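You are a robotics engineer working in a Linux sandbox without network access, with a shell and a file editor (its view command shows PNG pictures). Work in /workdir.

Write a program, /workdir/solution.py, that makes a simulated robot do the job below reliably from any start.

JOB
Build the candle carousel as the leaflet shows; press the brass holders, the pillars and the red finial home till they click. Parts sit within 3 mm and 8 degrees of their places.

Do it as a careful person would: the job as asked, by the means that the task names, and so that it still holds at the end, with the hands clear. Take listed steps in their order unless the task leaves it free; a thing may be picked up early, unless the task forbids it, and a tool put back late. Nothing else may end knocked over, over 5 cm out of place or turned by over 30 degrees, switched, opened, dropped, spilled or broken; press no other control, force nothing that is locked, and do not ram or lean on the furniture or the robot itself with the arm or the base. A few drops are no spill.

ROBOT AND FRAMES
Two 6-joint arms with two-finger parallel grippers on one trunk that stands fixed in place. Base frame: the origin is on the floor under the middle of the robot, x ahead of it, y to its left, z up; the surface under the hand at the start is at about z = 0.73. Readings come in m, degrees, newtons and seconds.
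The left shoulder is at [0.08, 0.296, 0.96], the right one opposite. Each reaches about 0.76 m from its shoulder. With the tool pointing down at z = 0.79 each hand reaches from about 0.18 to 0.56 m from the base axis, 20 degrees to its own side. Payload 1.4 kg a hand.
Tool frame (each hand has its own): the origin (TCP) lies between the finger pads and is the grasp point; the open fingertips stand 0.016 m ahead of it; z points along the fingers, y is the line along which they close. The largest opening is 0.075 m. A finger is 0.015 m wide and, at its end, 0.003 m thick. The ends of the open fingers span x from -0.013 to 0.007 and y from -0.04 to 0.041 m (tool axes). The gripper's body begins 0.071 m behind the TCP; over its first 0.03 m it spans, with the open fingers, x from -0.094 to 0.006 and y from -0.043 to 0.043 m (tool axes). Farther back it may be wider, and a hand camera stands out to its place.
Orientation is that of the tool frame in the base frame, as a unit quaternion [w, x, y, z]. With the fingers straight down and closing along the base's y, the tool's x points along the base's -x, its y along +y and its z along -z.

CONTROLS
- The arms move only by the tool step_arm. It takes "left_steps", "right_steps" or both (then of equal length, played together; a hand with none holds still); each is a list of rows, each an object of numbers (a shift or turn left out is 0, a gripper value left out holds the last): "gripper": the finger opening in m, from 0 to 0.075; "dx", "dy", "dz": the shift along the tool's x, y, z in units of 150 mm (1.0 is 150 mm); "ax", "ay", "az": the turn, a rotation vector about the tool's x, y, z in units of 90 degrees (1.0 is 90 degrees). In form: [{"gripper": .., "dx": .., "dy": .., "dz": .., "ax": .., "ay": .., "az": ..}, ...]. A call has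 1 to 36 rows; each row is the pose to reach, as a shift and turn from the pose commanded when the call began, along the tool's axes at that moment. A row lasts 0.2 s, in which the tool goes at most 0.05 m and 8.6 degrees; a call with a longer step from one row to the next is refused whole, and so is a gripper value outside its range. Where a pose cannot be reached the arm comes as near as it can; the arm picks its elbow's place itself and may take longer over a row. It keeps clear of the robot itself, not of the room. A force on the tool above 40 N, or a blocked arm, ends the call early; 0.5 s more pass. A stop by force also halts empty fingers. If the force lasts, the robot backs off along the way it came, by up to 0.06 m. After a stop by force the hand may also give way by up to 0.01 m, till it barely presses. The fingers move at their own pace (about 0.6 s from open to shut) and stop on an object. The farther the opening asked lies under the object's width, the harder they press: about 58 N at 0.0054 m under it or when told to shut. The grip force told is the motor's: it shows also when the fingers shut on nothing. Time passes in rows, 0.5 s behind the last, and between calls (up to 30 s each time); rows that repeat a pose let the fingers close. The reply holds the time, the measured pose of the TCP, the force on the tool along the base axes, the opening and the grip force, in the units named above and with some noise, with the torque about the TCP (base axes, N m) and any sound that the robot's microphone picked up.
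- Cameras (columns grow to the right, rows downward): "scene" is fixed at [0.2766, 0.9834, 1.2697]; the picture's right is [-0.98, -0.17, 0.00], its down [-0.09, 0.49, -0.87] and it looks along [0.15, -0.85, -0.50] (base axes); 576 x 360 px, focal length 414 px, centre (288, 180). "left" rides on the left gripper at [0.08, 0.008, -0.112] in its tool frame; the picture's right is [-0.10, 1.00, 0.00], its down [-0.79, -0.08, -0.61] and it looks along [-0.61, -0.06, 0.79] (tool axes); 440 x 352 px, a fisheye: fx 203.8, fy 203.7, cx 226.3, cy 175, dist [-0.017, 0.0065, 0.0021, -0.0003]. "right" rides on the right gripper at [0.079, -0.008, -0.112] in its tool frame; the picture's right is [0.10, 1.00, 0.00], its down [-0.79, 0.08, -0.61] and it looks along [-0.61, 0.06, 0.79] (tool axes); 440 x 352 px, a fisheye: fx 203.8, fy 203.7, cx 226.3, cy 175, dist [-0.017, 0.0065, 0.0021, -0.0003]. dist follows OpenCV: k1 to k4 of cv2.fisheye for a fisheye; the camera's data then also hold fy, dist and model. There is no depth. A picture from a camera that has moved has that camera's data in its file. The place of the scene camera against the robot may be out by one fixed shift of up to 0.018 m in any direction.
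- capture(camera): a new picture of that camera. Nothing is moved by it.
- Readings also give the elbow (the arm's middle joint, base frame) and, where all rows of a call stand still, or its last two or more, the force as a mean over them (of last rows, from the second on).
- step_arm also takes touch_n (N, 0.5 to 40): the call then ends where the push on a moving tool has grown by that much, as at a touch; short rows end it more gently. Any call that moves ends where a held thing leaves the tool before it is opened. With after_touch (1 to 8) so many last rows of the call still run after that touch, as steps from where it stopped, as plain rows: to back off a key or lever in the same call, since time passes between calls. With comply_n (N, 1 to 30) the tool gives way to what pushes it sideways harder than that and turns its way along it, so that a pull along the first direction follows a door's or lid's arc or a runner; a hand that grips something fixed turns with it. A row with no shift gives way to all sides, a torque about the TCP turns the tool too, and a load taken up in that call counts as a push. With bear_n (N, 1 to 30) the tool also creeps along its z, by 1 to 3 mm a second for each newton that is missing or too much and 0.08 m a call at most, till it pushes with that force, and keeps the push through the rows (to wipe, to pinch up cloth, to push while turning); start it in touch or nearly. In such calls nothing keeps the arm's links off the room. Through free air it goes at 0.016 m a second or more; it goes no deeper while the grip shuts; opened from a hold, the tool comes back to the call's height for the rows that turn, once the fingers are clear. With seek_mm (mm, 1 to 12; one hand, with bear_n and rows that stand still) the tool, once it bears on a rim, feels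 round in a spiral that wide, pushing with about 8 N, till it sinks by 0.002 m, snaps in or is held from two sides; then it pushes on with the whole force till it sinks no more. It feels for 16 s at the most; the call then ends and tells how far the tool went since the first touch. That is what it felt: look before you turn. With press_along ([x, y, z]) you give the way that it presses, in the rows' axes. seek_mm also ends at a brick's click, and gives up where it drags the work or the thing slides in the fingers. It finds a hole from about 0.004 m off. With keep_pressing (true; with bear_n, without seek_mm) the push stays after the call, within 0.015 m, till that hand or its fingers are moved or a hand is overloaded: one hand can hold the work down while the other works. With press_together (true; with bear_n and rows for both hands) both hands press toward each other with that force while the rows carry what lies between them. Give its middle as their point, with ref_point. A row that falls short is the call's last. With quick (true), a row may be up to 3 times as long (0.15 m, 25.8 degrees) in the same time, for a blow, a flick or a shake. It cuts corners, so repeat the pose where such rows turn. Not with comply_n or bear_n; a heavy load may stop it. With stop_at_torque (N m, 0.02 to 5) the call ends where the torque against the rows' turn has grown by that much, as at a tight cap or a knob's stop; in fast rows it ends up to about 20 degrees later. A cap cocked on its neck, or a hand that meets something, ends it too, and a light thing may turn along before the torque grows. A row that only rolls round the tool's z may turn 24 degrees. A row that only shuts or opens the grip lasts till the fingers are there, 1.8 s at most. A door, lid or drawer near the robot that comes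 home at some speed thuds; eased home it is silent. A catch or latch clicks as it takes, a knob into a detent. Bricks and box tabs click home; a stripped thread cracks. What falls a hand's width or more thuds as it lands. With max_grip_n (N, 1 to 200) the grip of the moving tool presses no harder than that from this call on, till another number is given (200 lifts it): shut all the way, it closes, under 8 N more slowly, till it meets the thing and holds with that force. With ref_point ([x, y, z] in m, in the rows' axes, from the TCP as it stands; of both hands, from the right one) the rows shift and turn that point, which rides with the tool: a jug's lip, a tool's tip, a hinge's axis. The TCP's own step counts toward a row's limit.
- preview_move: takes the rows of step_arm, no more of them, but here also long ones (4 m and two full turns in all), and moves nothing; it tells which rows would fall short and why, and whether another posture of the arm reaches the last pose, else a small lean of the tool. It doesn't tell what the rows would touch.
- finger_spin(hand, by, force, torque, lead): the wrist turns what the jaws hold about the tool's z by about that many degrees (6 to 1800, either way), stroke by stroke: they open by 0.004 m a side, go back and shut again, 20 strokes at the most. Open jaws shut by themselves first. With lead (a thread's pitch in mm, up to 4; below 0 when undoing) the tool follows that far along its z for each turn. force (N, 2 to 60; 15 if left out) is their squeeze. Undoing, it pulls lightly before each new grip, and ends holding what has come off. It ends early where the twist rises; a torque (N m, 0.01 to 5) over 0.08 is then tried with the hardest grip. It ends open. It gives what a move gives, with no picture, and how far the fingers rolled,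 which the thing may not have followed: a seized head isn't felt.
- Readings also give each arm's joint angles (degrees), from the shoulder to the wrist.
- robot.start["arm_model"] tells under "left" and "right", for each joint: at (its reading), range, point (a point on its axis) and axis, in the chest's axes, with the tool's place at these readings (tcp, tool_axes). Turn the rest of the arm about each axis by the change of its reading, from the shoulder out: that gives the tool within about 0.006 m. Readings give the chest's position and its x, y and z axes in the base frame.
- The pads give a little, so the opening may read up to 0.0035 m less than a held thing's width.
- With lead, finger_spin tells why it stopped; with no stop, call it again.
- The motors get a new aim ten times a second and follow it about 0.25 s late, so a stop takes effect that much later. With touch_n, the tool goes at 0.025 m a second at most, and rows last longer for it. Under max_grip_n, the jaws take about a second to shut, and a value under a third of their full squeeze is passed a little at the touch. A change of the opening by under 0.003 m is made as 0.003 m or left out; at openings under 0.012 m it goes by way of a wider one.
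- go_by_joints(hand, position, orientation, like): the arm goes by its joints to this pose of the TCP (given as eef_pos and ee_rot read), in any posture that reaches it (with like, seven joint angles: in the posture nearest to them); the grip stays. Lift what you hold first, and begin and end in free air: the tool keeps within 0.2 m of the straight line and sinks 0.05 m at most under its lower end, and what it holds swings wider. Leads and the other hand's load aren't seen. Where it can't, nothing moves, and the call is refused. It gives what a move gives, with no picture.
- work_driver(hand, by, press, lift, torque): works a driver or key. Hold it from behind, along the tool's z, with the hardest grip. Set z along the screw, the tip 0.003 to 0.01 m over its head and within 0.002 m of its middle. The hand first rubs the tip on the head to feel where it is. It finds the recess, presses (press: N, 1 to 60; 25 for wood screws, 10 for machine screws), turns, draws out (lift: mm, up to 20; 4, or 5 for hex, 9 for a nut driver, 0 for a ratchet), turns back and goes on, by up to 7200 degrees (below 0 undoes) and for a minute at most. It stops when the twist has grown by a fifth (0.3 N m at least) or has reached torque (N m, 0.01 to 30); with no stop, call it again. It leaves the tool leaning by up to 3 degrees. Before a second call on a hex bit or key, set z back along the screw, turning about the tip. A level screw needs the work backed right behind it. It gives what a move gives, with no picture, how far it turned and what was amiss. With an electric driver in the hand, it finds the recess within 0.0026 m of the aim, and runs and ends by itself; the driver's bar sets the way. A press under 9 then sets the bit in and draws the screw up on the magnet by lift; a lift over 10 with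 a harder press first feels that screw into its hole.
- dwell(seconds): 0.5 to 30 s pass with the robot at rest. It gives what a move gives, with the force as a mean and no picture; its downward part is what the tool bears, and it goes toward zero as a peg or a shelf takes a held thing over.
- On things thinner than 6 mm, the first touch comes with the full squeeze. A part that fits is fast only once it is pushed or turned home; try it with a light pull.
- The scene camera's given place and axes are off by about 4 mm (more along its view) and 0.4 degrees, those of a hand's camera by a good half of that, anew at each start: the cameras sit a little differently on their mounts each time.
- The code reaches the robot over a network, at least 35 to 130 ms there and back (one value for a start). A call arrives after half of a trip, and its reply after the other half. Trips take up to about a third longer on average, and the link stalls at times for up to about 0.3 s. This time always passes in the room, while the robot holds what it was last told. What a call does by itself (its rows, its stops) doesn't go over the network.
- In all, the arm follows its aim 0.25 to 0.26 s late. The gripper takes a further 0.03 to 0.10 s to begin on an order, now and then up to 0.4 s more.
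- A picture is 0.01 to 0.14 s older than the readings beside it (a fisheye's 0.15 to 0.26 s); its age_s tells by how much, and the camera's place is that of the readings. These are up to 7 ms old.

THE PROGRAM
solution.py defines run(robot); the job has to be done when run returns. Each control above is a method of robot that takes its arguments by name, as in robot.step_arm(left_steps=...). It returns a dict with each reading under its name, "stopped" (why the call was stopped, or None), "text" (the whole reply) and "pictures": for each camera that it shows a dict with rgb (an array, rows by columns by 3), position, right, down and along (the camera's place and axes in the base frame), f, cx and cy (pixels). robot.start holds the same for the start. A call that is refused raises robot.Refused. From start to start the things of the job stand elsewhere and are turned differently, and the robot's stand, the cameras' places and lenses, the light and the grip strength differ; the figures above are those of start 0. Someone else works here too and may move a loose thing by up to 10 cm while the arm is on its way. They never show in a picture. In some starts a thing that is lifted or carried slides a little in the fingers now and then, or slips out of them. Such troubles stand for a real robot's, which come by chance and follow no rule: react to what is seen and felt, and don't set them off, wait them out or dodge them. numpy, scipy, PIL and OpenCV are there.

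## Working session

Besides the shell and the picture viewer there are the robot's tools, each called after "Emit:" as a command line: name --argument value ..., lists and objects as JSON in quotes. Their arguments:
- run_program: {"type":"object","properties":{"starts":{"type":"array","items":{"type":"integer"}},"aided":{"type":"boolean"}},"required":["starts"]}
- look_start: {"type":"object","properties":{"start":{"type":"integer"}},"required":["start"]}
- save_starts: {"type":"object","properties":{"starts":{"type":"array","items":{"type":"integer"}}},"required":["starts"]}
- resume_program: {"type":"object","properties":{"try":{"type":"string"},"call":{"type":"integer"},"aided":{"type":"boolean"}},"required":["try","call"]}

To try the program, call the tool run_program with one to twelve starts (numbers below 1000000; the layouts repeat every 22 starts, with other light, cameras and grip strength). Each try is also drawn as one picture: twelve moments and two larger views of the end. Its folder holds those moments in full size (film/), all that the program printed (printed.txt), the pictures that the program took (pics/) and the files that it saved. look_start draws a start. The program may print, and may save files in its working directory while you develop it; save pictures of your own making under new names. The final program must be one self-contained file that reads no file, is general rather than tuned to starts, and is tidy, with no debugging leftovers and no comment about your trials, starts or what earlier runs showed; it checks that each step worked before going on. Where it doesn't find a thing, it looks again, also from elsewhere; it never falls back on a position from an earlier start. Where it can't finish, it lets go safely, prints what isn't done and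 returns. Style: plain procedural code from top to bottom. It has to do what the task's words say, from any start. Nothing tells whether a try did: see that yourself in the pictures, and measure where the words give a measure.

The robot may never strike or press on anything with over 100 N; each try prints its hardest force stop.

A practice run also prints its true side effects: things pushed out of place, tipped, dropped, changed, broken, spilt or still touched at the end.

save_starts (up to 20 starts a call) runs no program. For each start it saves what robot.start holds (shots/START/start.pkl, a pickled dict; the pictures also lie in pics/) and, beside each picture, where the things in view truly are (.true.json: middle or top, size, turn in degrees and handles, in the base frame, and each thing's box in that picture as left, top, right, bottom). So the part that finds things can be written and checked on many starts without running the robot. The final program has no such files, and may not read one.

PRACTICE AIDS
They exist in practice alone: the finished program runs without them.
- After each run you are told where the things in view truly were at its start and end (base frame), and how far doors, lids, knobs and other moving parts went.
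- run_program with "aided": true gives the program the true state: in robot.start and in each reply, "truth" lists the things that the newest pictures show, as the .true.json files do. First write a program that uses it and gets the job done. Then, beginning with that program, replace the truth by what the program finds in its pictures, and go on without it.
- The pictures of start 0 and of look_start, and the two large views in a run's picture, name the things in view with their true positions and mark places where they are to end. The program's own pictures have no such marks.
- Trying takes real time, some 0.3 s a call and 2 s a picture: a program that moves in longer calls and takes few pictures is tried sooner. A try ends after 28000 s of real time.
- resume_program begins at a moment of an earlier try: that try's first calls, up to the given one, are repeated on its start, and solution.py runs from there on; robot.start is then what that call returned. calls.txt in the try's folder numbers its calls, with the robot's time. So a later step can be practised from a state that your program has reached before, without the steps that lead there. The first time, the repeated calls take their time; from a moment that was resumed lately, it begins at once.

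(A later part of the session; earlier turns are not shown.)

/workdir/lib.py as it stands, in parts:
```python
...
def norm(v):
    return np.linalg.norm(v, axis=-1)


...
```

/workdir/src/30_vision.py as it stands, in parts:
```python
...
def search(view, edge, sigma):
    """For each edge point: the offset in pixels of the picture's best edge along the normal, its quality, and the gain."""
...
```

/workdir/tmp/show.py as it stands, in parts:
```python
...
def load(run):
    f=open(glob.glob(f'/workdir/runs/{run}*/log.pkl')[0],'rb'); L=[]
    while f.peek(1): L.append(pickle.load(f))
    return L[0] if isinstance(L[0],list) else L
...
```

```bash
cd /workdir && cat src/80_plan* src/87_turn* src/90_run*
```

```text
# ---------------------------------------------------------------- choosing how to hold a part

PAD = np.array([-.002, 0, .008])
# in mm: the width between the pads, the opening to come and go with, the places along the part to hold it by, and how deep it sits in its seat
GRIPS = {'holder': (21.4, 40, (21, 24), 9), 'pillar': (17.6, 32, (62, 82, 117), 11), 'turntable': (7, 32, (100, 130), 23.5),
         'fir': (26, 39, (20, 24), 7), 'candle': (14, 28, (38, 48), 16), 'crossbar': (25, 36, (-68, -26, 0, 18, 26, 68), 58),
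         'fan': (30, 44, (27, 30), 40), 'finial': (19.6, 33, (9, 12, 15), 9)}
# the rests on which a part may be laid down for a new grip
LAYS = {'holder': (42, 105), 'fir': (90,), 'finial': (0, 90), 'candle': (90,), 'pillar': (90,), 'turntable': (29,), 'fan': (0,), 'crossbar': (0,)}
REGRIP = 1.6  # the cost of laying a part down for a better grip
TUMBLE = 12  # the cost of laying it down anyhow, to see how it comes to rest


def likes(kind):
    """The turns about its axis that leave a part alike."""
    return spin(2, np.radians(range(0, 360, {'turntable': 120, 'crossbar': 180}.get(kind, 10))))


@functools.cache
def holds(kind):
    """The ways to hold a part, as tool poses in its frame."""
    width, _, places, _ = GRIPS[kind]
    if kind == 'crossbar':
        return np.array([pose((0, y / 1000, .005)) @ spin(1, np.radians(across)) @ pointing(np.zeros(3), 90, along) @ pose(-PAD - UP * less)
                         for y in places for along in range(-32, 49, 8) for across in (0, 12, -12, 18, -18, 22, -22, 25, -25, 28, -28, 31, -31)
                         for less in (.002, .004, .0065)[:2 if across else 3]])
    yaws, shallow, palm = (range(0, 120, 12), (0,), .015) if kind == 'turntable' else ((0,), (0, .003), .004)
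    limit = 175 if kind in ('finial', 'fir') else 119
    G = np.array([pointing(UP * s / 1000, yaw, tilt) @ pose(-PAD - UP * less) for s in places for tilt in range(-limit, limit + 1, 7) for yaw in yaws for less in shallow])
    balls = hand_balls(width / 1000)
    X = apply(G, balls[:, :3]).reshape(-1, 3)
    gap = np.min([distance(body, X) for body in SHAPES[kind] if 'profile' in body], 0).reshape(len(G), -1) - balls[:, 3]
    by_flange = [pointing(UP * .0107, 0, tilt) @ pose(-PAD) for tilt in range(-175, 180, 10) if kind == 'holder' and abs(tilt) > 50]
    return np.array([*G[(gap > np.where(balls[:, 2] < -.07, palm, -.0007)).all(1)], *by_flange])


def awkward(kind, G):
    """How ill the holds G suit the seating of a part. The crossbar may tip over between pads that do not lie flat on its sides."""
    lean, roll = np.degrees(np.arctan2(-G[:, 2, 0], -G[:, 2, 2])), np.abs(G[:, 2, 1])
    pad = apply(G, PAD[None])[:, 0]
    loose = 80 * np.abs(pad[:, 2] - .005) + (pad[:, 1] / .08) ** 2 + 2.5 * (roll > .1) + 4 * (roll > .45) if kind == 'crossbar' else 80 * norm(pad[:, :2])
    return (lean / np.where(lean > 0, 50, 32)) ** 2 + (roll / .45) ** 2 + (norm(pad) / .14) ** 2 + loose


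def backed(T, distance):
    return T @ pose((0, 0, -distance))


def opening_for(name):
    return GRIPS[WORLD[name]['kind']][1] / 1000 - .0015 * min(WORLD[name]['boldness'], 3)


def strain(hand, name, T, rise):
    """How tight it is for the open hand to reach the tool poses T along its fingers, and to rise from them; infinite where it cannot."""
    shape, T, boldness = T.shape[:-2], T.reshape(-1, 4, 4), WORLD[name]['boldness']
    give = min(boldness, 3)
    cost, live = np.full(len(T), np.inf), np.nonzero(T[:, 2, 2] < -.2)[0]
    live = live[leeway(inverse(hand, T[live])) + give > 2]
    T = T[live]
    Q = inverse(hand, np.array([T, backed(T, .02), backed(T, .05), pose(UP * rise / 2) @ T, pose(UP * rise) @ T]))
    slack, gap = leeway(Q).min(0) + give, np.full(len(live), .015)
    scene, balls = obstacles(hand, [name], False), hand_balls(opening_for(name))
    for q in Q:
        good = (slack > 2) & (gap > .0005)
        gap[good] = np.minimum(gap[good], room(hand, q[good], balls, scene, .007 - .002 * give, .015) + .0008 * min(boldness, 6))
    good = (slack > 2) & (gap > .0005)
    stretch = np.maximum(62 - np.degrees(Q[0, good, 2]), 0) / 25
    cost[live[good]] = (.003 / (gap[good] + .001)) ** 2 + (4 / slack[good]) ** 2 + stretch ** 2
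    return cost.reshape(shape)


def seating(hand, name, G, seats):
    """For each hold: the cost of the best way to seat the part, and the part's pose then."""
    kind = WORLD[name]['kind']
    goals = (np.array(seats)[:, None] @ likes(kind)).reshape(-1, 4, 4)
    cost = 2 * strain(hand, name, goals @ G[:, None], GRIPS[kind][3] / 1000 + .014) + .4 * angle(goals[:, :3, 2], goals[0, :3, 2])
    return cost.min(1) + awkward(kind, G), goals[cost.argmin(1)]


def free_rests(name, G=None, n=3000):
    """Poses in which the part could lie on the mat, clear of all else; given a hold, those in which that hold points down."""
    kind, headings = WORLD[name]['kind'], RNG.uniform(-180, 180, n)
    if G is None:
        R, lift = spin(2, np.radians(headings)) @ spin(1, np.radians(RNG.choice(LAYS[kind], n))), 0
    else:
        R, lift = pointing(np.zeros(3), headings / 3, RNG.uniform(0, 35, n)) @ pose(R=G[:3, :3].T), RNG.uniform(0, .012, n)
    T = where('kit') @ pose(np.column_stack([RNG.uniform(-.16, .05, n), RNG.uniform(-.36, .36, n), resting(kind, R[:, :3, :3]) + lift])) @ R
    balls = load_balls(kind)
    X = apply(T, balls[:, :3]).reshape(-1, 3)
    gap = np.min([distance(b, X) for b in bodies(('seen', 'solid'), [name]) if b['colour'] != 'mat'], 0).reshape(n, -1) - balls[:, 3]
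    on_mat = (np.abs(apply(inv(where('kit')), X)[:, :2] + [.02, 0]) < [.16, .39]).all(1).reshape(n, -1)
    gap = np.minimum(gap.min(1), .018) * on_mat.all(1)
    order = np.argsort(-gap, kind='stable')[:max(45000 // len(holds(kind)), 40)]
    return T[order[gap[order] > .008]]


def laying(hand, name, G, rests):
    """The cost of the hand at each rest with each hold, and the part's pose then. The crossbar may be set on its edge, to fall flat."""
    kind = WORLD[name]['kind']
    goals = rests[:, None] @ spin(2, np.radians([0, 120, 240] if kind == 'turntable' else [0, 180]))
    if kind == 'crossbar':
        goals = np.hstack([goals @ pose(UP * .012 * abs(np.sin(a))) @ spin(1, a) for a in np.radians([0, 14, -14, 28, -28])])
    cost = strain(hand, name, goals @ G[:, None, None], .03) + .02 * angle(goals[..., :3, 2], goals[:, :1, :3, 2]) * (kind == 'crossbar')
    return cost.min(2), goals[np.arange(len(rests)), cost.argmin(2)]


def detours(name, seats):
    """Rests for the part, each with the cost of seating it from there."""
    rests, G = free_rests(name), holds(WORLD[name]['kind'])
    G = G[np.abs(G[:, 2, 1]) < .1]
    direct, at_rest = [np.concatenate([costs(hand, name, G, goals)[0] for hand in SIDE]) for costs, goals in ((seating, seats), (laying, rests))]
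    onward = direct
    for _ in range(2):
        values = (at_rest + onward[:, None]).min(0) + REGRIP
        onward = np.minimum(direct, (at_rest + values).min(1))
    return rests[np.isfinite(values)], values[np.isfinite(values)]


def choose(hand, name, G, seats, detour):
    """For each hold: the cost of the rest of the work, the pose to bring the part to, and whether that is its seat."""
    cost, goals = seating(hand, name, G, seats)
    if detour is None or not len(detour[0]):
        return cost, goals, np.full(len(G), True)
    lay, poses = laying(hand, name, G, detour[0])
    best, ways = (lay + detour[1]).argmin(1), np.arange(len(G))
    via = lay[ways, best] + detour[1][best]
    return np.minimum(cost, via), np.where((cost <= via)[:, None, None], goals, poses[ways, best]), cost <= via


def plan(name, seats, detour=None):
    """The best way to take a loose part: its cost, the hand and the tool's pose."""
    kind, options = WORLD[name]['kind'], [(np.inf, None, None)]
    for hand in SIDE:
        T = where(name) @ likes(kind) @ holds(kind)[:, None]
        take = strain(hand, name, T, .04)
        for tried in TRIED.get(name, ()):
            take += 1.5 * np.exp(-(angle(T[..., :3, 1] * np.sign(T[..., :3, 1] @ tried[:3, 1])[..., None], tried[:3, 1]) + angle(T[..., :3, 2], tried[:3, 2])) / 25)
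        ways = np.nonzero(np.isfinite(take.min(1)))[0]
        if len(ways):
            cost = take[ways].min(1) + np.minimum(choose(hand, name, holds(kind)[ways], seats, detour)[0], TUMBLE)
            way = ways[cost.argmin()]
            options.append((cost.min(), hand, T[way, take[way].argmin()]))
    return min(options, key=lambda option: option[0])


# ---------------------------------------------------------------- turning the turntable

def azimuth(point):
    """Degrees about the spindle, from the side that faces the robot."""
    x, y = where('turntable')[:2, 3] - point[:2]
    return np.degrees(np.arctan2(y, x))


def strokes(wanted):
    """Ways to turn the turntable by its spindle, best first: the hand, its poses and the turn they give."""
    foot, yaws, found = where('turntable')[:3, 3], np.arange(-70, 71, 5) * np.sign(wanted), []
    for hand in SIDE:
        for lean in (25, 35, 45, 55):
            T = pointing(foot + UP * .133, yaws, lean) @ pose(-PAD + UP * .002)
            cost = strain(hand, 'turntable', T, .005)
            for count in range(2, min(int(round(abs(wanted) / 5)), 24) + 1):
                for first in range(len(yaws) - count):
                    worst = cost[first:first + count + 1].max()
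                    if worst < 3:
                        found.append((worst - count / 8, hand, T[first:first + count + 1], 5 * count * np.sign(wanted)))
    return [way[1:] for way in sorted(found, key=lambda way: way[0])]


def turn_spindle(robot, hand, T, turned):
    """One stroke: takes the spindle lightly at the first of the poses T and lets go at the last."""
    make_room(robot, hand)
    if not go(robot, hand, backed(T[0], .05), WIDE):
        return False
    follow_turntable([look(robot, hand, bare=True)])
    top = apply(where('turntable'), UP * .133) - where('turntable')[:3, 3]
    start = pose(.6 * top * [1, 1, 0]) @ T[0]
    glide(robot, hand, start, opening=.04)
    settle(robot, hand, PAD, apply(start, PAD), np.array([.0025, .0025, .004]), 2)
    grip(robot, hand, 0, 5)
    say('  spindle', hand, 'opening %.1f' % (ARM[hand]['opening'] * 1000), 'F', ARM[hand]['force'])  #D
    if holding(hand, 'turntable'):
        foot, before = pose(where('turntable')[:3, 3]), where(hand)
        arc = foot @ spin(2, np.radians(np.linspace(0, turned, len(T)))) @ inv(foot) @ before
        drive(robot, hand, ease(inverse(hand, arc), .008))
        put('turntable', where('turntable') @ spin(2, change(before, where(hand))[5]))
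        say('  turned %.0f' % D(change(before, where(hand))[5]), 'miss', mm(change(arc[-1], where(hand))).round(1), 'F', ARM[hand]['force'])  #D
    grip(robot, hand, .04)
    glide(robot, hand, backed(where(hand), .06), .014)
    grip(robot, hand, WIDE)
    follow_turntable([look(robot, hand, touched=True)])
    rekeep(1)  #D
    return True


def bring_hole(robot):
    """Turns the turntable until an empty hole faces the robot."""
    for _ in range(5):
        at = min([azimuth(seat_pose(seat)[:3, 3]) for seat in free_seats('fir')], key=abs)
        say('  hole at %.0f' % at)  #D
        if abs(at) < 20 or not any(turn_spindle(robot, *way) for way in strokes(-at)[:40:8]):
            return


# ---------------------------------------------------------------- the job

STEPS = {'holder': 4, 'pillar': 2, 'turntable': 1, 'fir': 3, 'candle': 4, 'crossbar': 1, 'fan': 1, 'finial': 1}
SPINDLE = 6  # mm from the mat to the seated spindle's foot


def free_seats(kind):
    """The seats for this kind of part that are still empty, the farthest from the robot first."""
    seats = {'holder': [('base', (x, y, 11.5)) for x, y in HOLDER_HOLES],
             'pillar': [('base', (x, y, 9)) for x, y in PILLAR_HOLES],
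             'turntable': [('base', (0, 0, SPINDLE))],
             'fir': [('turntable', (float(x), float(y), 27)) for x, y in FIR_HOLES],
             'candle': [('base', (x, y, 24.2)) for x, y in HOLDER_HOLES],
             'crossbar': [('base', (0, 0, 135))],
             'fan': [('turntable', (0, 0, 146))],
             'finial': [('turntable', (0, 0, 177))]}[kind]
    taken = [thing['seat'] for thing in WORLD.values() if thing['seated']]
    return sorted([seat for seat in seats if seat not in taken], key=lambda seat: seat_pose(seat)[0, 3] * (1 if kind == 'fir' else -1))


def seat_goals(kind, seat):
    """The poses in which a part may be put into its seat. The turntable may be turned; the crossbar may be rolled, to be within reach."""
    axis, degrees = {'turntable': (2, (-15, 0, 15, 30)), 'crossbar': (1, (0, -3, -6, -9))}.get(kind, (2, (0,)))
    return seat_pose(seat) @ spin(axis, np.radians(degrees))


def carry(robot, hand, name, seat, goals, detour):
    """Brings the held part to its seat, or to a rest from which it can be taken better."""
    thing = WORLD[name]
    for _ in range(4):
        if WORLD.get(name) is not thing or thing['parent'] != hand:
            return
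        if not holding(hand, name):
            break
        make_room(robot, hand)
        square_up(name, where(hand))
        G = inv(thing['T'])[None]
        if thing['seat']:
            cost, goal = seating(hand, name, G, goals)
            insert(robot, hand, name, seat, goal[0] if thing['kind'] == 'crossbar' and np.isfinite(cost[0]) else squared(name, seat, 0))
            continue
        cost, goal, final = choose(hand, name, G, goals, detour)
        if cost[0] > 7:
            cost, goal, final = choose(hand, name, G, goals, detours(name, goals))
        say('  carry', name, 'cost %.1f' % cost[0], 'to seat' if final[0] else 'to rest')  #D
        if not np.isfinite(cost[0]):
            break
        if final[0]:
            insert(robot, hand, name, seat, goal[0])
        elif not lay_down(robot, hand, name, goal[0]):
            detour = detours(name, goals)
    if WORLD.get(name) is thing and thing['parent'] == hand:
        if thing['seat']:
            leave(robot, hand, name, seat)
        else:
            put_away(robot, hand, name)


def put_away(robot, hand, name):
    """Lays a held part down wherever that is easiest: on one of its rests, else anyhow, else below the hand once that is clear of the base."""
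    G = inv(WORLD[name]['T'])
    say('  put away', name, holding(hand, name))  #D
    for hold in (None, G, G) if holding(hand, name) else ():
        cost, goals = laying(hand, name, G[None], free_rests(name, hold))
        for i in np.argsort(cost[0])[:3]:
            if holding(hand, name) and np.isfinite(cost[0, i]) and lay_down(robot, hand, name, goals[0, i]):
                return
    if holding(hand, name):
        any(go(robot, hand, pointing(in_kit(-80, SIDE[hand] * y, 150)[:3, 3], 0, 15)) for y in (260, 220, 300))
        Q = straight(hand, where(hand), raised(where(hand), TABLE - where(hand)[2, 3]), 100)
        free = np.cumprod((room(hand, Q, own_balls(hand), obstacles(hand)) > .001) & (leeway(Q) > 0)).sum()
        drive(robot, hand, ease(np.vstack([ARM[hand]['true'], Q[:free + 1]]), .008))
        let_go(robot, hand, name, None)
    lose(robot, name)


def advance(robot, kind):
    """One go at seating a part of this kind; tells whether there is a part to go on with."""
    checkpoint(kind)  #D
    loose = [name for name in PARTS if name.split()[0] == kind and not seated(name)]
    names = [name for name in loose if name in WORLD]
    if not names:
        survey(robot)
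        return any(name in WORLD for name in loose)
    names = [name for name in names if WORLD[name]['seat']][:1] or names
    if kind == 'fir' and not WORLD[names[0]]['seat']:
        bring_hole(robot)
    seat = WORLD[names[0]]['seat'] or free_seats(kind)[0]
    goals = seat_goals(kind, seat)
    cost, name = min((plan(name, goals)[0], name) for name in names)
    detour = detours(name, goals) if cost > 3.3 and not WORLD[name]['seat'] else None
    if detour is not None:
        cost, name = min((plan(name, goals, detour)[0], name) for name in names)
    say(kind.upper(), name, np.round(seat[1]), 'cost %.1f' % cost)  #D
    if np.isfinite(cost):
        hand = take(robot, name, goals, detour)
        if hand:
            carry(robot, hand, name, seat, goals, detour)
        return True
    for name in names:
        say('  no plan', name, rel(name))  #D
        WORLD[name]['boldness'] += 1
        if not look_closer(robot, name) and not WORLD[name]['seat']:
            lose(robot, name)
    return True


def assemble(robot):
    """Works on the first step of the leaflet that is not done, for as long as there is hope."""
    goes = {kind: 8 + 5 * count for kind, count in STEPS.items()}
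    while kind := next((kind for kind in STEPS if free_seats(kind)), None):
        if goes[kind] <= 0:
            print(f'Not done: the {kind} step, and any after it that are still open.')
            break
        goes[kind] -= 1 if advance(robot, kind) else 10
    for hand in SIDE:
        park(robot, hand)


def run(robot):
    wake(robot)
    views = [find_kit(robot, hand) for hand in SIDE]
    if not all(views):
        print('Not done: the kit was not found.')
        return
    survey(robot, views)
    assemble(robot)
```

```bash
cd /workdir && sed -n 1,235p src/85_handle.py
```

```text
# ---------------------------------------------------------------- taking a part and laying it down

def holding(hand, name):
    width = GRIPS[WORLD[name]['kind']][0] / 1000
    return max(width - .005, .002) < ARM[hand]['opening'] < width + .011


def raised(T, height):
    return pose(UP * height) @ T


def in_grip(hand, name, shift, rotation):
    """The covariance of a held part's pose: it slides along the pads, and turns most easily about the line between them."""
    R, arm, turns = where(hand)[:3, :3], np.eye(6), (rotation, 2 * rotation, rotation)
    arm[:3, 3:] = np.cross(np.eye(3), where(name)[:3, 3] - apply(where(hand), PAD)).T
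    if WORLD[name]['kind'] == 'crossbar':
        along = unit(np.cross(R[:, 1], np.cross(where(name)[:3, 1], R[:, 1])))
        R, turns = np.column_stack([along, R[:, 1], np.cross(along, R[:, 1])]), (1 if flat(hand) else rotation, 2 * rotation, .7)
    A = arm @ block_diag(R, R)
    return A @ spread((shift, .7, shift), turns) @ A.T


def flat(hand):
    """Whether the pads lie flat on the crossbar's sides."""
    return ARM[hand]['opening'] < .024


def true_up(hand, name):
    """Sets a crossbar that is measured askew between the pads square to them."""
    pad = where(hand) @ pose(PAD)
    R = (inv(pad) @ where(name))[:3, :3]
    axis, square = (R[:, 0], R[:, 0] * [0, 1, 0]) if flat(hand) else (R[:, 1], R[:, 1] * [1, 0, 1])
    if WORLD[name]['kind'] == 'crossbar' and angle(axis, square) > 2.5:
        put(name, pad @ pose(R=aligned(axis, square)) @ inv(pad) @ where(name))


def standoff(hand, name, T):
    """The pose from which the open hand goes straight to the tool pose T."""
    options = np.array([backed(T, distance) for distance in (.045, .055, .07, .085, .1)])
    Q = inverse(hand, options)
    gap = room(hand, Q, hand_balls(opening_for(name)), obstacles(hand, other_arm=False))
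    return options[np.argmax(np.minimum(gap, .012) - (leeway(Q) < 1) - 1e-4 * np.arange(len(Q)))]


def let_go(robot, hand, name, parent):
    """Opens the fingers and draws them back; the part now rides on its new parent."""
    grip(robot, hand, opening_for(name))
    add(name, where(name), parent)
    glide(robot, hand, standoff(hand, name, where(hand)), .014)


def lose(robot, name):
    """Forgets where a part was, and looks for it."""
    near = middle(name)
    say('LOST', name, rel(name))  #D
    del WORLD[name]
    for hand in SIDE:
        if where(hand)[2, 3] < MAT + .12 and room(hand, ARM[hand]['true'][None], own_balls(hand), obstacles(hand))[0] < .02:
            glide(robot, hand, backed(where(hand), .04), .014)
    return survey(robot, near=near)


def widest(hand, name, T):
    """The widest opening with which the hand can safely come to the tool pose T."""
    Q, scene = inverse(hand, np.array([backed(T, distance) for distance in (0, .02, .045)])), obstacles(hand, [name], False)
    openings = opening_for(name) + np.array([.024, .016, .008, 0])
    gap = np.array([room(hand, Q, hand_balls(opening), scene).min() for opening in openings])
    return openings[np.argmax(gap >= min(gap[-1] - .0005, .01))]


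def square_up(name, T):
    """Turns the frame of a round part about its axis until the tool pose T closes along its y."""
    if WORLD[name]['kind'] not in ('crossbar', 'turntable', 'fan'):
        x, y, _ = T[:3, 1] @ where(name)[:3, :3]
        put(name, where(name) @ spin(2, np.arctan2(y, x) - np.pi / 2))


def approach(robot, name, seats, detour):
    """Brings an open hand before a part and has a close look; returns the hand and its pose for the grip, or None."""
    thing, side_looks = WORLD[name], 0
    for _ in range(6):
        cost, hand, T = plan(name, seats, detour)
        say('  plan', name, rel(name), 'cost %.1f' % cost, hand, '' if hand is None else lean_of(inv(where(name)) @ T))  #D
        if hand is None:
            break
        square_up(name, T)
        hold, before = inv(where(name)) @ T, where(name)
        make_room(robot, hand)
        if not go(robot, hand, standoff(hand, name, T), widest(hand, name, T)):
            TRIED.setdefault(name, []).append(T)
            continue
        view = look(robot, hand, bare=True)
        found = still_there(name, view) or hidden(name, view) or thing['seat']
        if found and thing['lead'] < .15 and not side_looks:
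            side_looks, found, hand = 1, look_closer(robot, name), None
        if not found:
            TRIED.setdefault(name, []).append(T)
            lose(robot, name)
            break
        if thing['kind'] in ('turntable', 'crossbar'):
            options = where(name) @ likes(thing['kind']) @ hold
        else:
            options = [pose(where(name)[:3, 3], aligned(before[:3, 2], where(name)[:3, 2]) @ before[:3, :3]) @ hold]
        kept = min(options, key=lambda option: norm(change(T, option)))
        if hand and norm(change(T, kept) * [1, 1, 1, .08, .08, .08]) < .018:
            if strain(hand, name, kept, .04) + min(choose(hand, name, hold[None], seats, detour)[0][0], TUMBLE) < cost + 1:
                return hand, kept
    return None, None


def regard(hand, name, views):
    """Measures a held part anew, from several guesses at how it has slid or turned between the pads. Returns the share of its edges found."""
    kind, pad = WORLD[name]['kind'], where(hand) @ pose(PAD)
    true_up(hand, name)
    slides = pose(np.outer((0, -.01, -.005, .005, .01, .015, .02), unit(pad[:3, 1] * pad[2, 1] - UP)))
    tips = pad @ spin(1, np.radians([-6, 6] if kind == 'crossbar' and len(views) > 1 else [])) @ inv(pad)
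    examine(name, views, np.vstack([slides, tips]) @ where(name), in_grip(hand, name, 2, 2.5))
    before, small = where(name), kind in ('holder', 'fir', 'finial')
    if fit({name: in_grip(hand, name, 1, 1)}, views) < .45 and (small or len(views) > 1):
        turns = np.radians(range(0, 360, 20) if small else (0, -15, 15, -30, 30))
        examine(name, views, pad @ spin(1, turns) @ inv(pad) @ before, in_grip(hand, name, 4, 4))
        if WORLD[name]['lead'] < .04 and angle(before[:3, 2], where(name)[:3, 2]) > 25:
            put(name, before)
    return fit({name: in_grip(hand, name, 1, 1)}, views)


def take(robot, name, seats, detour):
    """Grips a part, and lifts it unless it is already in its seat; returns the hand that has it, or None."""
    thing = WORLD[name]
    hand, T = approach(robot, name, seats, detour)
    if hand is None:
        return None
    TRIED.setdefault(name, []).append(T)
    hold = inv(where(name)) @ T
    if norm(change(where(hand), standoff(hand, name, T)) * [1, 1, 1, .08, .08, .08]) > .006:
        glide(robot, hand, standoff(hand, name, T), .014)
    glide(robot, hand, backed(T, .002))
    view = look(robot, hand)
    start = where(name)  #D
    share = fit({name: spread((1.5, 1.5, .7), 1.5)}, [view] + thing['views'][:1])
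    total, area = cover(name, [view], [evidence(view, (name,))])
    say('  at', name, 'share %.2f cover %.2f' % (share, total / (area + 30)), mm(change(start, where(name))).round(1), 'miss', (apply(inv(T), apply(where(hand), PAD)) - PAD) * 1000)  #D
    if area > 60 and total < 0 and share < .3:
        lose(robot, name)
        return None
    settle(robot, hand, PAD, apply(where(name) @ hold, PAD), np.full(3, .0016), 3)
    opening = min(ARM[hand]['opening'], WIDE)
    grip(robot, hand, 0)
    if not holding(hand, name):
        say('  MISSED', name, ARM[hand]['opening'])  #D
        grip(robot, hand, opening)
        lose(robot, name)
        return None
    G = inv(where(hand)) @ where(name)
    G[1, 3] -= apply(G, apply(hold, PAD))[1]
    add(name, where(hand) @ G, hand)
    thing['views'] = []
    if not thing['seat']:
        del TRIED[name]
        thing['boldness'] = 0
        glide(robot, hand, raised(where(hand), .04))
    view = look(robot, hand, touched=bool(thing['seat']))
    if holding(hand, name):
        thing['share'] = regard(hand, name, [view])
    say('  held', name, 'opening %.1f share %.2f' % (ARM[hand]['opening'] * 1000, thing['share']), 'moved', mm(change(G, thing['T'])).round(1), lean_of(inv(thing['T'])))  #D
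    rekeep(1)  #D
    return hand


def lay_down(robot, hand, name, goal):
    """Puts the part down at a rest on the mat."""
    if not go(robot, hand, raised(goal @ inv(WORLD[name]['T']), .025)):
        return False
    view = look(robot, hand)
    if not holding(hand, name):
        return False
    regard(hand, name, [view])
    glide(robot, hand, raised(goal @ inv(WORLD[name]['T']), .002), .005)
    low = goal[2, 3] + resting(WORLD[name]['kind'], where(name)[:3, :3]) - resting(WORLD[name]['kind'], goal[:3, :3])
    settle(robot, hand, WORLD[name]['T'][:3, 3], np.r_[where(name)[:2, 3], low + .0005], np.array([.01, .01, .001]), 2)
    let_go(robot, hand, name, None)
    say('  laid', name, rel(name))  #D
    if not still_there(name, look(robot, hand)):
        lose(robot, name)
    return True


# ---------------------------------------------------------------- seating a part

SNAPS = ('holder', 'pillar', 'finial')
FLEX = np.array([900, 600, 900, 300, 300, 300])


def seat_pose(seat):
    parent, place = seat
    return where(parent) @ pose(np.array(place) / 1000)


def offset(name, seat):
    return apply(inv(seat_pose(seat)), where(name)[:3, 3])


def follow_turntable(views, turning=True, tip=None):
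    """The seated turntable turns at a breath, and leans in its bearing until the crossbar holds it."""
    lean = .3 if seated('crossbar') else 2.5
    fit({'turntable': spread((.3, .3, .1), (lean, lean, .1))}, views, wide=True)
    if turning:
        face_holes(views, tip)
        fit({'turntable': spread((.3, .3, .1), (lean / 3, lean / 3, 4))}, views)


def follow_base(views):
    """Searches more widely for a base that is not where it was."""
    before, share = where('base'), fit({'base': spread((.5, .5, .01), (.01, .01, .3))}, views)
    if share < .3:
        found = [fit({'base': spread((reach, reach, .01), (.01, .01, 5))}, views, wide=True) for reach in (25, 15, 5)][-1]
        say('   BASE share %.2f -> %.2f' % (share, found), mm(change(before, where('base'))).round(1))  #D
        if found < share + .2:
            put('base', before)


def measure(robot, hand, name, seat, touched=False):
    """Measures the held part and its seat with both cameras. A part that shows worse than before may have slid in the fingers."""
    thing, views = WORLD[name], [look(robot, h, touched=touched) for h in (hand, OTHER[hand])]
    if touched:
        follow_base(views)
    true_up(hand, name)
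    free = {name: in_grip(hand, name, 1.5, 2.5), 'base': spread((1, 1, .01), (.01, .01, 1.5))}
    if seat[0] == 'turntable' or thing['kind'] == 'crossbar':
        follow_turntable(views, thing['kind'] == 'fir', where(name)[:3, 3] if offset(name, seat)[2] < .005 else None)
        free['turntable'] = spread((.3, .3, .1), (.5, .5, 3))
    free.update({view['hand']: view['cov'] + spread(1.5, .3) for view in views})
    share = fit(free, views, wide=touched)
    if share < max(.35, thing['share'] - .15) and holding(hand, name):
        regard(hand, name, views)
```

```bash
cd /workdir && sed -n 236,480p src/85_handle.py
```

```text
        share = fit(free, views)
    thing['share'] = share
    rekeep(2)  #D
    say('   measure %.2f' % share, 'off', (offset(name, seat) * 1000).round(1), 'tilt', D((inv(seat_pose(seat)) @ where(name))[:2, 2]).round(1), 'F', ARM[hand]['force'].round(0), 'TT', D(where('turntable')[:2, 2]).round(1) if 'turntable' in free else '', 'yaw %.1f open %.1f' % (D(change(squared(name, seat, 0), where(name))[5]), ARM[hand]['opening'] * 1000) if thing['kind'] == 'crossbar' else '')  #D


def squared(name, seat, height):
    """The part's pose when it is set square above its seat."""
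    T, R = seat_pose(seat), where(name)[:3, :3]
    if WORLD[name]['kind'] == 'crossbar':
        R = (where('base') @ spin(1, WORLD[name]['roll']) @ spin(2, np.pi * (R[:, 1] @ where('base')[:3, 1] < 0)))[:3, :3]
    else:
        R = aligned(R[:, 2], T[:3, 2]) @ R
    return pose(apply(T, UP * height), R)


def rims(kind, seat):
    """The rims that a part meets on its way down: for each, the seat to aim at, the rim's height above it, and the part's points that meet it."""
    entry, tip, spindle = GRIPS[kind][3] / 1000, np.zeros((1, 3)), ('turntable', (0, 0, 135 - SPINDLE))
    if kind == 'crossbar':
        return [(spindle, entry, tip), (spindle, .0185, tip), (seat, .014, np.array([(x, y, 0) for x, y in PILLAR_HOLES]) / 1000)]
    return [(seat, entry, tip)]


def above(name, rim):
    place, entry, feet = rim
    return apply(inv(seat_pose(place)) @ where(name), feet)[:, 2].max() - entry


def rims_passed(name, seat):
    kind = WORLD[name]['kind']
    stages, depth = rims(kind, seat), {'fir': .0035, 'crossbar': .003}.get(kind, .0022)
    inside = norm(offset(name, stages[0][0])[:2]) < (.005 if kind in ('fir', 'holder', 'pillar', 'finial') else .009)
    return inside * np.cumprod([above(name, rim) < -depth for rim in stages]).sum()


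def aim(robot, hand, name, rim, aside):
    """Sets the part just above a rim, such that a turn of the shoulder alone lands it there."""
    place, entry, feet = rim
    arc = jacobian(hand, ARM[hand]['true'], where(name)[:3, 3])[:3, 1]
    for _ in range(2):
        targets = apply(squared(name, place, entry), feet) + aside + arc * np.clip(above(name, rim), .001, .005) / arc[2]
        settle(robot, hand, apply(WORLD[name]['T'], feet), targets, np.array([.0004, .0004, .002]) + .0003 * (len(feet) - 1), 3)
    say('   aimed', ((apply(where(name), feet) - arc * above(name, rim) / arc[2] - apply(squared(name, place, entry), feet)) * 1000)[:, :2].round(1).ravel(), 'from %.1f' % (above(name, rim) * 1000))  #D


def loading(hand, q, point):
    """By how much the motors' aims must lead for each newton with which a point of the tool is to press straight down."""
    return -jacobian(hand, q, point)[2] * (1 / STIFFNESS + 1 / FLEX)


def push(robot, hand, name, drop, depth, forces, count, vigour=.2):
    """Lands the part from the height `drop`, then pushes it down by `depth` with a growing force while the wrist wobbles."""
    arm, lag = ARM[hand], friction(hand, ARM[hand]['true'])
    J, load = jacobian(hand, arm['true'], where(name)[:3, 3])[:3], loading(hand, arm['true'], where(name)[:3, 3])
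    start, land = arm['q'] + arm['sag'] + JOINT[1] * lag, -JOINT[1] * max(drop, 0) / J[2, 1]
    Q = [start + land * f for f in (0, .25, .5, .75, 1, 1, 1) if drop > 0]
    if depth > .008:
        sink = inverse(hand, raised(where(hand), -depth)) - arm['true']
        start = start + (1 - JOINT[1]) * lag * np.clip(sink / np.radians(1), -1, 1)
    else:
        ease_of = np.diag([.01, 1, .05, 1, 1, .05])
        sink = ease_of @ J.T @ np.linalg.solve(J @ ease_of @ J.T + 1e-4 * np.eye(3), -UP * depth)
    for i, (f, force) in enumerate(zip(np.linspace(0, 1, count), np.linspace(*forces, count))):
        growth = min(1.5 * f, 1) if drop > 0 else 1
        swing = (lag + growth * (.6 * lag + vigour * min(force, 10) * norm(J.T) / STIFFNESS)) * (i < count - 1)
        twisting = (WORLD[name]['kind'] == 'crossbar') * np.cos(i * 2.1)
        Q.append(start + land + sink * f + force * load + swing * [0, 0, 0, np.cos(i * np.pi / 2), np.sin(i * np.pi / 2), twisting])
    done = command(robot, hand, np.array(Q))
    say('   pushed %.0f N' % forces[1], 'reads', (offset_now(name) * 1000).round(1), 'F', arm['force'].round(0))  #D
    relax(robot, hand)
    return done


def relax(robot, hand):
    """Takes the load off the arm where it is."""
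    arm = ARM[hand]
    command(robot, hand, np.linspace(arm['aim'], arm['q'] + arm['sag'] - .5 * JOINT[1] * friction(hand, arm['true']), 4)[1:])


def enter(robot, hand, name, seat):
    """Works the part past each rim on its way; tells whether it did. It is never lifted back over a rim."""
    kind, landed = WORLD[name]['kind'], False
    stages, tries = rims(kind, seat), [0, 0, 0]
    while holding(hand, name) and (stage := rims_passed(name, seat)) < len(stages) and tries[stage] < 6:
        rim, tries[stage] = stages[stage], tries[stage] + 1
        place, entry, _ = rim
        vigour = min(.05 + .15 * tries[stage], .7) if kind in ('holder', 'pillar') else .2
        astray = not stage and norm(offset(name, place)[:2]) > .004
        if landed and kind != 'crossbar' and not astray and above(name, rim) < (-.001 if kind == 'fir' else -.0003):
            landed = False
            push(robot, hand, name, 0, .003, (3, 8), 12, (vigour + .2) / 2)
        else:
            if astray and above(name, rim) < .001:
                glide(robot, hand, raised(where(hand), .004 - above(name, rim)))
            glide(robot, hand, squared(name, place, entry + (.001 if stage == 2 else .006)) @ inv(WORLD[name]['T']))
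            measure(robot, hand, name, seat)
            if rims_passed(name, seat) != stage or not holding(hand, name):
                continue
            landed, forces = True, ((0, 1.5), (1, 3), (1, 3))[stage] if kind == 'crossbar' else (1, 4)
            aim(robot, hand, name, rim, RNG.standard_normal(3) * [.0007, .0007, 0] * (tries[stage] > 2))
            push(robot, hand, name, above(name, rim) + .0015, .002, forces, 16, vigour)
            if above(name, rim) > .002:
                WORLD[name]['share'] = 1
        measure(robot, hand, name, seat, True)
    return holding(hand, name) and rims_passed(name, seat) == len(stages)


def lower(robot, hand, name, seat):
    """Lets an entered part down to its seat, as far as it goes with little force."""
    for attempt in range(1 if WORLD[name]['kind'] == 'crossbar' else 3):
        height = offset(name, seat)[2]
        if height < .0015 + .0005 * attempt or not holding(hand, name):
            return
        push(robot, hand, name, 0, height, (1, 3 + 2 * attempt), int(8 + 500 * height))
        measure(robot, hand, name, seat, True)


def clicked():
    return any('snap' in sound or 'click' in sound for sound in SOUNDS)


def press(robot, hand, name):
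    """Presses harder and harder until the part clicks."""
    WORLD[name]['presses'] += 1
    for forces in ((2, 9), (6, 15), (10, 21), (14, 27), (18, 32))[:3 + WORLD[name]['presses']]:
        if clicked() or not holding(hand, name) or not push(robot, hand, name, 0, .003, forces, 9):
            return


def surroundings(name, seat):
    """Points around the places where a part meets its seat."""
    around = np.array([(x, y, z) for x, y in ((.01, 0), (-.01, 0), (0, .01), (0, -.01)) for z in (.002, .012, .03)])
    stages = rims(WORLD[name]['kind'], seat)
    return apply(seat_pose(seat), np.vstack([around + foot + UP * entry for _, entry, feet in stages[::2] for foot in feet]))


def inspect(robot, hand, name, seat):
    """Measures a part that was let go: it is home, or where it was left. Returns the share of its edges found, and the views."""
    kind, left, results = WORLD[name]['kind'], WORLD[name]['T'], []
    views = [look(robot, h, touched=True) for h in (hand, OTHER[hand])]
    for home in (True, False)[:1 + (offset(name, seat)[2] > .002)]:
        put(name, squared(name, seat, 0) if home else where(seat[0]) @ left)
        if seat[0] == 'turntable' or kind == 'turntable':
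            follow_turntable(views, kind in ('fir', 'turntable'))
        results.append((fit({name: spread((1, 1, 3), 2 if home else 3)}, views, wide=True), where(name)))
    share, T = max(results, key=lambda result: result[0])
    put(name, T)
    rekeep(2)  #D
    say('  SEATED?', name, 'click', clicked(), 'share', *['%.2f' % r[0] for r in results], 'off', (offset(name, seat) * 1000).round(1), 'tilt', D((inv(seat_pose(seat)) @ where(name))[:2, 2]).round(1))  #D
    audit(views)  #D
    return share, views


def missing(name, views):
    """Whether the views plainly show something else where a part should be."""
    total, area = cover(name, views, [evidence(view, (name,)) for view in views])
    return area > 150 and total < -.55 * area


def check_standing(robot, views):
    """Looks again at any fir or candle that no longer shows in its seat, and searches for it if it has fallen."""
    for name in [name for name in WORLD if WORLD[name]['kind'] in ('fir', 'candle')]:
        if seated(name) and missing(name, views):
            point = middle(name)
            say('  where is', name)  #D
            hand = min(SIDE, key=lambda h: norm(point - SHOULDER[h]))
            make_room(robot, hand)
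            watch(robot, hand, point[None], point - where('base')[:3, 3] + [0, 1e-6, 0])
            views = [look(robot, hand, bare=True), look_down(robot, hand, point)]
            if WORLD[name]['kind'] == 'fir':
                follow_turntable(views)
            if missing(name, views):
                lose(robot, name)


def check(robot, hand, name, seat):
    """Finds out whether a part that was let go is home, only part of the way in, or gone."""
    thing, snaps = WORLD[name], WORLD[name]['kind'] in SNAPS
    threaded = thing['kind'] in ('crossbar', 'fan') and rims_passed(name, seat)
    share, views = inspect(robot, hand, name, seat)
    if not (snaps and clicked()) and (share < .4 or offset(name, seat)[2] > .0022 or snaps):
        X = surroundings(name, seat)
        watch(robot, OTHER[hand], X, X.mean(0) - (where(hand) @ ARM[hand]['mount'])[:3, 3])
        share, views = inspect(robot, hand, name, seat)
    home = offset(name, seat)[2] < (.001 if snaps else .0025) and (not snaps or thing['presses'] > 1)
    if snaps and clicked() or threaded or share > .28 and norm(offset(name, seat)[:2]) < .008:
        thing.update(seat=seat, seated=home or snaps and clicked(), lead=1)
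        if snaps and thing['seated']:
            put(name, squared(name, seat, 0))
    else:
        lose(robot, name)
    check_standing(robot, views)


def leave(robot, hand, name, seat):
    """Lets go of a part in its seat."""
    let_go(robot, hand, name, seat[0])
    WORLD[name]['roll'] = 0
    check(robot, hand, name, seat)


def insert(robot, hand, name, seat, goal):
    """Puts the held part into its seat, lets go and checks it. A part that does not get all the way in stays in the hand."""
    thing, other, kind = WORLD[name], OTHER[hand], WORLD[name]['kind']
    entry, T, X = GRIPS[kind][3] / 1000, goal @ inv(thing['T']), surroundings(name, seat)
    NOW['seat'] = seat  #D
    start = raised(T, entry + (.024 if leeway(inverse(hand, raised(T, entry + .024))) > 2 else .014))
    if not thing['seat'] and not go(robot, hand, start):
        return
    q = inverse(hand, T)
    ahead = [q, q + 7 * loading(hand, q, goal[:3, 3]), inverse(hand, backed(T, .05))]
    watch(robot, other, X, X.mean(0) - (where(hand) @ ARM[hand]['mount'])[:3, 3], ahead)
    if not holding(hand, name):
        return
    SOUNDS.clear()
    thing.update(share=1, roll=(inv(where('base')) @ goal)[0, 2])
    measure(robot, hand, name, seat, True)
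    now = squared(name, seat, 0) @ inv(thing['T'])
    if not rims_passed(name, seat) and norm(change(T, now) * [1, 1, 1, .08, .08, .08]) > .008 and strain(hand, name, now, entry) > 3 + strain(hand, name, T, entry):
        say('  hold changed', lean_of(inv(thing['T'])))  #D
        return
    if not enter(robot, hand, name, seat):
        thing['seat'] = seat if rims_passed(name, seat) else None
        if holding(hand, name) and not thing['seat']:
            glide(robot, hand, raised(where(hand), max(entry + .014 - offset(name, seat)[2], .005)))
        return
    if kind in SNAPS:
        park(robot, other)
        press(robot, hand, name)
    else:
        lower(robot, hand, name, seat)
    leave(robot, hand, name, seat)
```

```bash
cd /workdir && ls runs | tail -15; cat tmp/tv.sh; grep -h "  at " runs/030_*/trace.txt runs/029_*/trace.txt | python -c "
import sys,re,numpy as np
rows=[]
for l in sys.stdin:
    m=re.search(r'at (\w+).*share ([\d.]+) cover (-?[\d.]+) \[(.*?)\] miss \[(.*?)\]',l)
    if m:
        rows.append((m.group(1),float(m.group(2)),float(m.group(3)),np.array(m.group(4).split(),float),np.array(m.group(5).split(),float)))
M=np.array([r[4] for r in rows]); print(len(M)); print(np.percentile(M,[1,5,25,50,75,95,99],axis=0).round(1))
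for r in rows:
    if abs(r[4][1])>4.5 or abs(r[4][2]+2)>5 or abs(r[4][0])>6: print(r)
"; python - <<'E'
import pickle
s=pickle.load(open('/workdir/shots/0/start.pkl','rb'))
for j in s['arm_model']['left']['joints'] if 'joints' in s['arm_model']['left'] else s['arm_model']['left'].items(): print(j)
E
```

```text
029_start61
029_start64
029_start65
030_start66
030_start69
030_start70
030_start71
030_start74
030_start75
030_start77
030_start78
030_start81
030_start82
030_start85
030_start87
#!/bin/bash
# tv.sh RUN START_PATTERN [END_PATTERN] [width]
f=$(ls -d /workdir/runs/$1* | head -1)/trace.txt
awk -v a="$2" -v b="${3:-ZZZZ}" '$0~b{if(f)exit} $0~a{f=1} f' $f | awk '/hardest press/{match($0,/so far: [0-9]+/); k=substr($0,RSTART,RLENGTH); if(k==last && $0!~/heard|force|block|left the/) next; last=k} {print}' | grep -v "== call\|audit\|look .* fit" | tr -s ' ' | cut -c1-${4:-125}
461
[[-5.8 -4.5 -5.3]
 [-3.7 -3.  -4.1]
 [-1.5 -0.9 -2.5]
 [-0.4  0.1 -1.8]
 [ 0.7  1.2 -1.1]
 [ 2.6  3.1  0.2]
 [ 4.4  4.5  1.3]]
('holder', 0.69, 0.58, array([-0.1, -0.3, -0.2, -0.2,  1. , -0.2]), array([-0.1 , -5.26, -2.7 ]))
('candle', 0.8, 0.43, array([ 0.5, -0.1, -0.2,  0.2, -0.4,  0. ]), array([7.61, 0.3 , 6.59]))
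('candle', 0.85, 0.67, array([ 0.1, -0.4, -0.1,  0.1,  0. ,  0. ]), array([-3.46,  4.98,  1.01]))
('crossbar', 0.42, -0.57, array([ 0.1,  0.5, -0. ,  0.1, -0.6, -0. ]), array([ 5.35, -1.24,  3.12]))
('candle', 0.88, 0.59, array([ 0.4, -0.6, -0.4,  0.1,  0.1, -0. ]), array([ 3.19, -5.23, -4.29]))
('candle', 0.83, 0.82, array([-0.1, -0.3, -0.1, -0. ,  0.2, -0. ]), array([ 8.03, -6.14,  0.52]))
('crossbar', 0.33, -0.42, array([ 0. , -0.1,  0.1, -0. , -0.7, -0. ]), array([ 0.9 , -4.95, -9.76]))
('crossbar', 0.65, 0.31, array([ 0.2,  0.2, -0.3,  0. ,  0.2,  0.2]), array([ 2.11, -6.16, -2.86]))
('candle', 0.86, 0.72, array([ 0.1, -0.4, -0.2,  0.1,  0.1,  0. ]), array([-4.6 ,  4.63, -2.84]))
('holder', 0.74, 0.37, array([-0.1, -0.5, -0.3,  0.2,  0.3, -0. ]), array([ 0.67,  5.51, -3.09]))
('pillar', 0.81, 0.41, array([-0.1,  0.1, -0.1,  0.2,  0.4,  0. ]), array([-6.81, -3.46, -3.42]))
('turntable', 0.64, 0.44, array([ 0.5,  0.7, -0.5,  0.2, -0.2,  0. ]), array([6.58, 3.47, 0.81]))
('pillar', 0.83, 0.43, array([-0.1, -0.1, -0.2, -0.1,  0.3, -0. ]), array([-6.19, -1.73, -3.07]))
('turntable', 0.64, 0.64, array([ 0.2,  0.1,  0.3, -0.1, -0.1,  0.1]), array([ 1.88,  4.61, -2.39]))
('fir', 0.69, -0.67, array([ 0.4,  0.3,  0.2,  0.5, -0.5,  0. ]), array([2.64, 6.12, 0.1 ]))
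('at', [11.81, 7.26, 0.0, 95.57, 76.23, 89.49, 11.26])
('range', [[-148.0, 173.0], [-88.0, 118.0], [0.0, 0.0], [2.0, 175.0], [-88.0, 88.0], [2.0, 178.0], [-118.0, 118.0]])
('point', [[0.06, 0.3, -0.0409], [0.0796, 0.2959, 0.0], [0.0796, 0.2959, 0.0], [0.1122, 0.2891, 0.2619], [0.3591, 0.2375, 0.266], [0.3989, 0.2292, 0.1927], [0.3608, 0.2368, 0.1567]])
('axis', [[0.0, 0.0, -1.0], [0.2046, 0.9788, 0.0], [0.0, 0.0, 0.0], [0.2046, 0.9788, 0.0], [0.2046, 0.9788, 0.0], [0.9787, -0.2046, 0.0164], [-0.0143, 0.012, 0.9998]])
('slides', [False, False, False, False, False, False, False])
('tcp', [0.3187, 0.2357, 0.0251])
('tool_axes', [[-0.9999, 0.0096, -0.0144], [0.0098, 0.9999, -0.0118], [0.0143, -0.012, -0.9998]])
```

```bash
cd /workdir && tmp/tv.sh 030_start87 "CROSSBAR" "" 190 | head -50
```

```text
1379/181 CROSSBAR crossbar [ 0 0 135] cost 4.1
1379/181 plan crossbar [ 118. -240. 12.] t0 h0 cost 4.1 right lean 32/-12 at [-1. -2. 8.]
1422/182 examine crossbar 1 lead 1.02 t0:0.72+0.61
1429/183 at crossbar share 0.33 cover -0.42 [ 0. -0.1 0.1 -0. -0.7 -0. ] miss [ 0.9 -4.95 -9.76]
1436/183 MISSED crossbar 0.0
1438/183 LOST crossbar [ 118. -240. 13.] t1 h-179
1449/185 examine crossbar 2 lead 0.89 t0:0.73+0.31
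1449/185 CROSSBAR crossbar [ 0 0 135] cost inf
1449/185 no plan crossbar [ 171. -228. -12.] t0 h-22
1463/186 LOST crossbar [ 171. -228. -12.] t0 h-22
1474/188 examine crossbar 2 lead 0.83 t0:0.75+0.17
1474/188 CROSSBAR crossbar [ 0 0 135] cost inf
1474/188 no plan crossbar [ 171. -228. -13.] t0 h-7
1488/189 LOST crossbar [ 171. -228. -13.] t0 h-7
1497/191 examine crossbar 2 lead 0.93 t0:0.75+0.36
1497/191 CROSSBAR crossbar [ 0 0 135] cost inf
1497/191 no plan crossbar [ 171. -228. -13.] t0 h-30
1512/192 examine crossbar 1 lead 0.55 t1:0.55+0.01
1512/192 LOST crossbar [ 171. -228. -13.] t0 h-30
1523/194 examine crossbar 2 lead 0.86 t0:0.75+0.21
1523/194 CROSSBAR crossbar [ 0 0 135] cost inf
1523/194 no plan crossbar [ 171. -228. -12.] t0 h-24
1538/195 LOST crossbar [ 171. -228. -12.] t0 h-24
1552/197 examine crossbar 2 lead 0.92 t0:0.75+0.34
1552/197 CROSSBAR crossbar [ 0 0 135] cost inf
1552/197 no plan crossbar [ 171. -228. -12.] t0 h-51
1566/198 LOST crossbar [ 171. -228. -12.] t0 h-51
1578/200 examine crossbar 2 lead 0.90 t0:0.74+0.31
1578/200 CROSSBAR crossbar [ 0 0 135] cost inf
1578/200 no plan crossbar [ 171. -229. -13.] t0 h-40
1594/201 LOST crossbar [ 171. -229. -13.] t0 h-40
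1610/203 examine crossbar 2 lead 1.00 t0:0.76+0.47
1610/203 CROSSBAR crossbar [ 0 0 135] cost inf
1610/203 no plan crossbar [ 171. -229. -13.] t0 h-18
1624/204 examine crossbar 3 lead 0.90 t0:0.78+0.24 t0:0.78+0.24
1624/204 CROSSBAR crossbar [ 0 0 135] cost inf
1624/204 no plan crossbar [ 169. -229. -10.] t0 h43
1639/205 LOST crossbar [ 169. -229. -10.] t0 h43
1649/207 examine crossbar 2 lead 0.85 t0:0.73+0.24
1649/207 CROSSBAR crossbar [ 0 0 135] cost inf
1649/207 no plan crossbar [ 171. -229. -12.] t0 h-40
1663/208 examine crossbar 1 lead 0.55 t0:0.55+-0.00
1663/208 LOST crossbar [ 171. -229. -12.] t0 h-40
1674/210 examine crossbar 2 lead 0.90 t0:0.75+0.30
1674/210 CROSSBAR crossbar [ 0 0 135] cost inf
1674/210 no plan crossbar [ 171. -229. -13.] t0 h-26
1688/211 examine crossbar 3 lead 0.88 t0:0.77+0.23 t1:0.76+0.23
1688/211 CROSSBAR crossbar [ 0 0 135] cost inf
1688/211 no plan crossbar [ 170. -229. -10.] t0 h74
1704/212 LOST crossbar [ 170. -229. -10.] t0 h74
```

```bash
cd /workdir && cat tmp/st.py | head -30; python tmp/st.py 030_start87 1405 1438; grep -n "^ *142[0-9]\|^ *143[0-8]" runs/030_start87/trace.txt | cut -c1-220 | head -30
```

```text
import sys,pickle,glob; sys.path.insert(0,'/workdir/tmp')
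from show import *
np.set_printoptions(precision=3,suppress=True,linewidth=200)
run,t0,t1=sys.argv[1],float(sys.argv[2]),float(sys.argv[3])
for h in SIDE: ARM[h]=dict(error=np.zeros(20))
for m in pickle.load(open(glob.glob(f'/workdir/runs/{run}*/moves.pkl')[0],'rb')):
    if t0<=m['t']<=t1: print('%.0f'%m['t'],m['hand'],m['tags'],np.degrees(m['q1']).round(),forward(m['hand'],m['q1'])[:3,3])
1416 left ['drive', 'go', '<genexpr>', 'park'] [ 14. -14. 115.  75.  -1.   5.] [0.233 0.351 0.987]
1422 right ['drive', 'go', 'approach', 'take'] [  5.  56.  66.  46. -32. -83.] [ 0.577 -0.208  0.798]
1426 right ['drive', 'glide', 'take', 'advance'] [  5.  55.  67.  46. -31. -83.] [ 0.573 -0.204  0.794]
1429 right ['drive', 'glide', 'take', 'advance'] [  7.  60.  65.  40. -30. -80.] [ 0.59  -0.184  0.772]
1432 right ['nudge', 'settle', 'take', 'advance'] [  8.  60.  67.  34. -30. -80.] [ 0.601 -0.182  0.765]
1433 right ['nudge', 'settle', 'take', 'advance'] [  8.  60.  69.  31. -30. -80.] [ 0.602 -0.182  0.761]
1434 right ['nudge', 'settle', 'take', 'advance'] [  7.  57.  72.  31. -32. -80.] [ 0.596 -0.179  0.771]
1436 right ['grip', 'take', 'advance', 'assemble'] [  7.  56.  74.  28. -33. -80.] [ 0.591 -0.178  0.768]
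1438 right ['grip', 'take', 'advance', 'assemble'] [  7.  56.  77.  27. -33. -79.] [ 0.582 -0.179  0.76 ]
329:1422/182    examine crossbar 1 lead 1.02 t0:0.72+0.61
330:1429/183    look right fit 0.34 innov [ 5.5  0.6 -0.3  0.  -1.2  0.1] base [ 0. -0.  0.]
331:1429/183   at crossbar share 0.33 cover -0.42 [ 0.  -0.1  0.1 -0.  -0.7 -0. ] miss [ 0.9  -4.95 -9.76]
332:1436/183   MISSED crossbar 0.0
333:1438/183 LOST crossbar [ 118. -240.   13.] t1 h-179
```

```bash
cd /workdir && python - <<'E'
import glob,re,numpy as np
rows=[]
for f in sorted(glob.glob('runs/0[23][90]_*/trace.txt')):
    L=open(f).read().splitlines()
    for i,l in enumerate(L):
        m=re.search(r'  at (\w+).*share ([\d.]+) cover (-?[\d.]+) \[(.*?)\] miss \[(.*?)\]',l)
        if m:
            looks=[x for x in L[max(i-12,0):i] if ' look ' in x]
            k=re.search(r'fit ([\d.]+) innov \[(.*?)\]',looks[-1]); k0=re.search(r'fit ([\d.]+) innov \[(.*?)\]',looks[-2]) if len(looks)>1 else k
            rows.append((f[5:16],m.group(1),float(k0.group(1)),float(k.group(1)),np.array(k.group(2).split(),float)[:3],np.array(m.group(5).split(),float),np.array(m.group(4).split(),float)[:3],float(m.group(2))))
I=np.array([np.linalg.norm(r[4]) for r in rows]); print(np.percentile(I,[50,75,90,95,99]).round(1))
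for r in rows:
    if np.linalg.norm(r[4])>3.5 or r[1]=='crossbar': print(*r)
E
```

```text
Traceback (most recent call last):
  File "<stdin>", line 9, in <module>
IndexError: list index out of range
```

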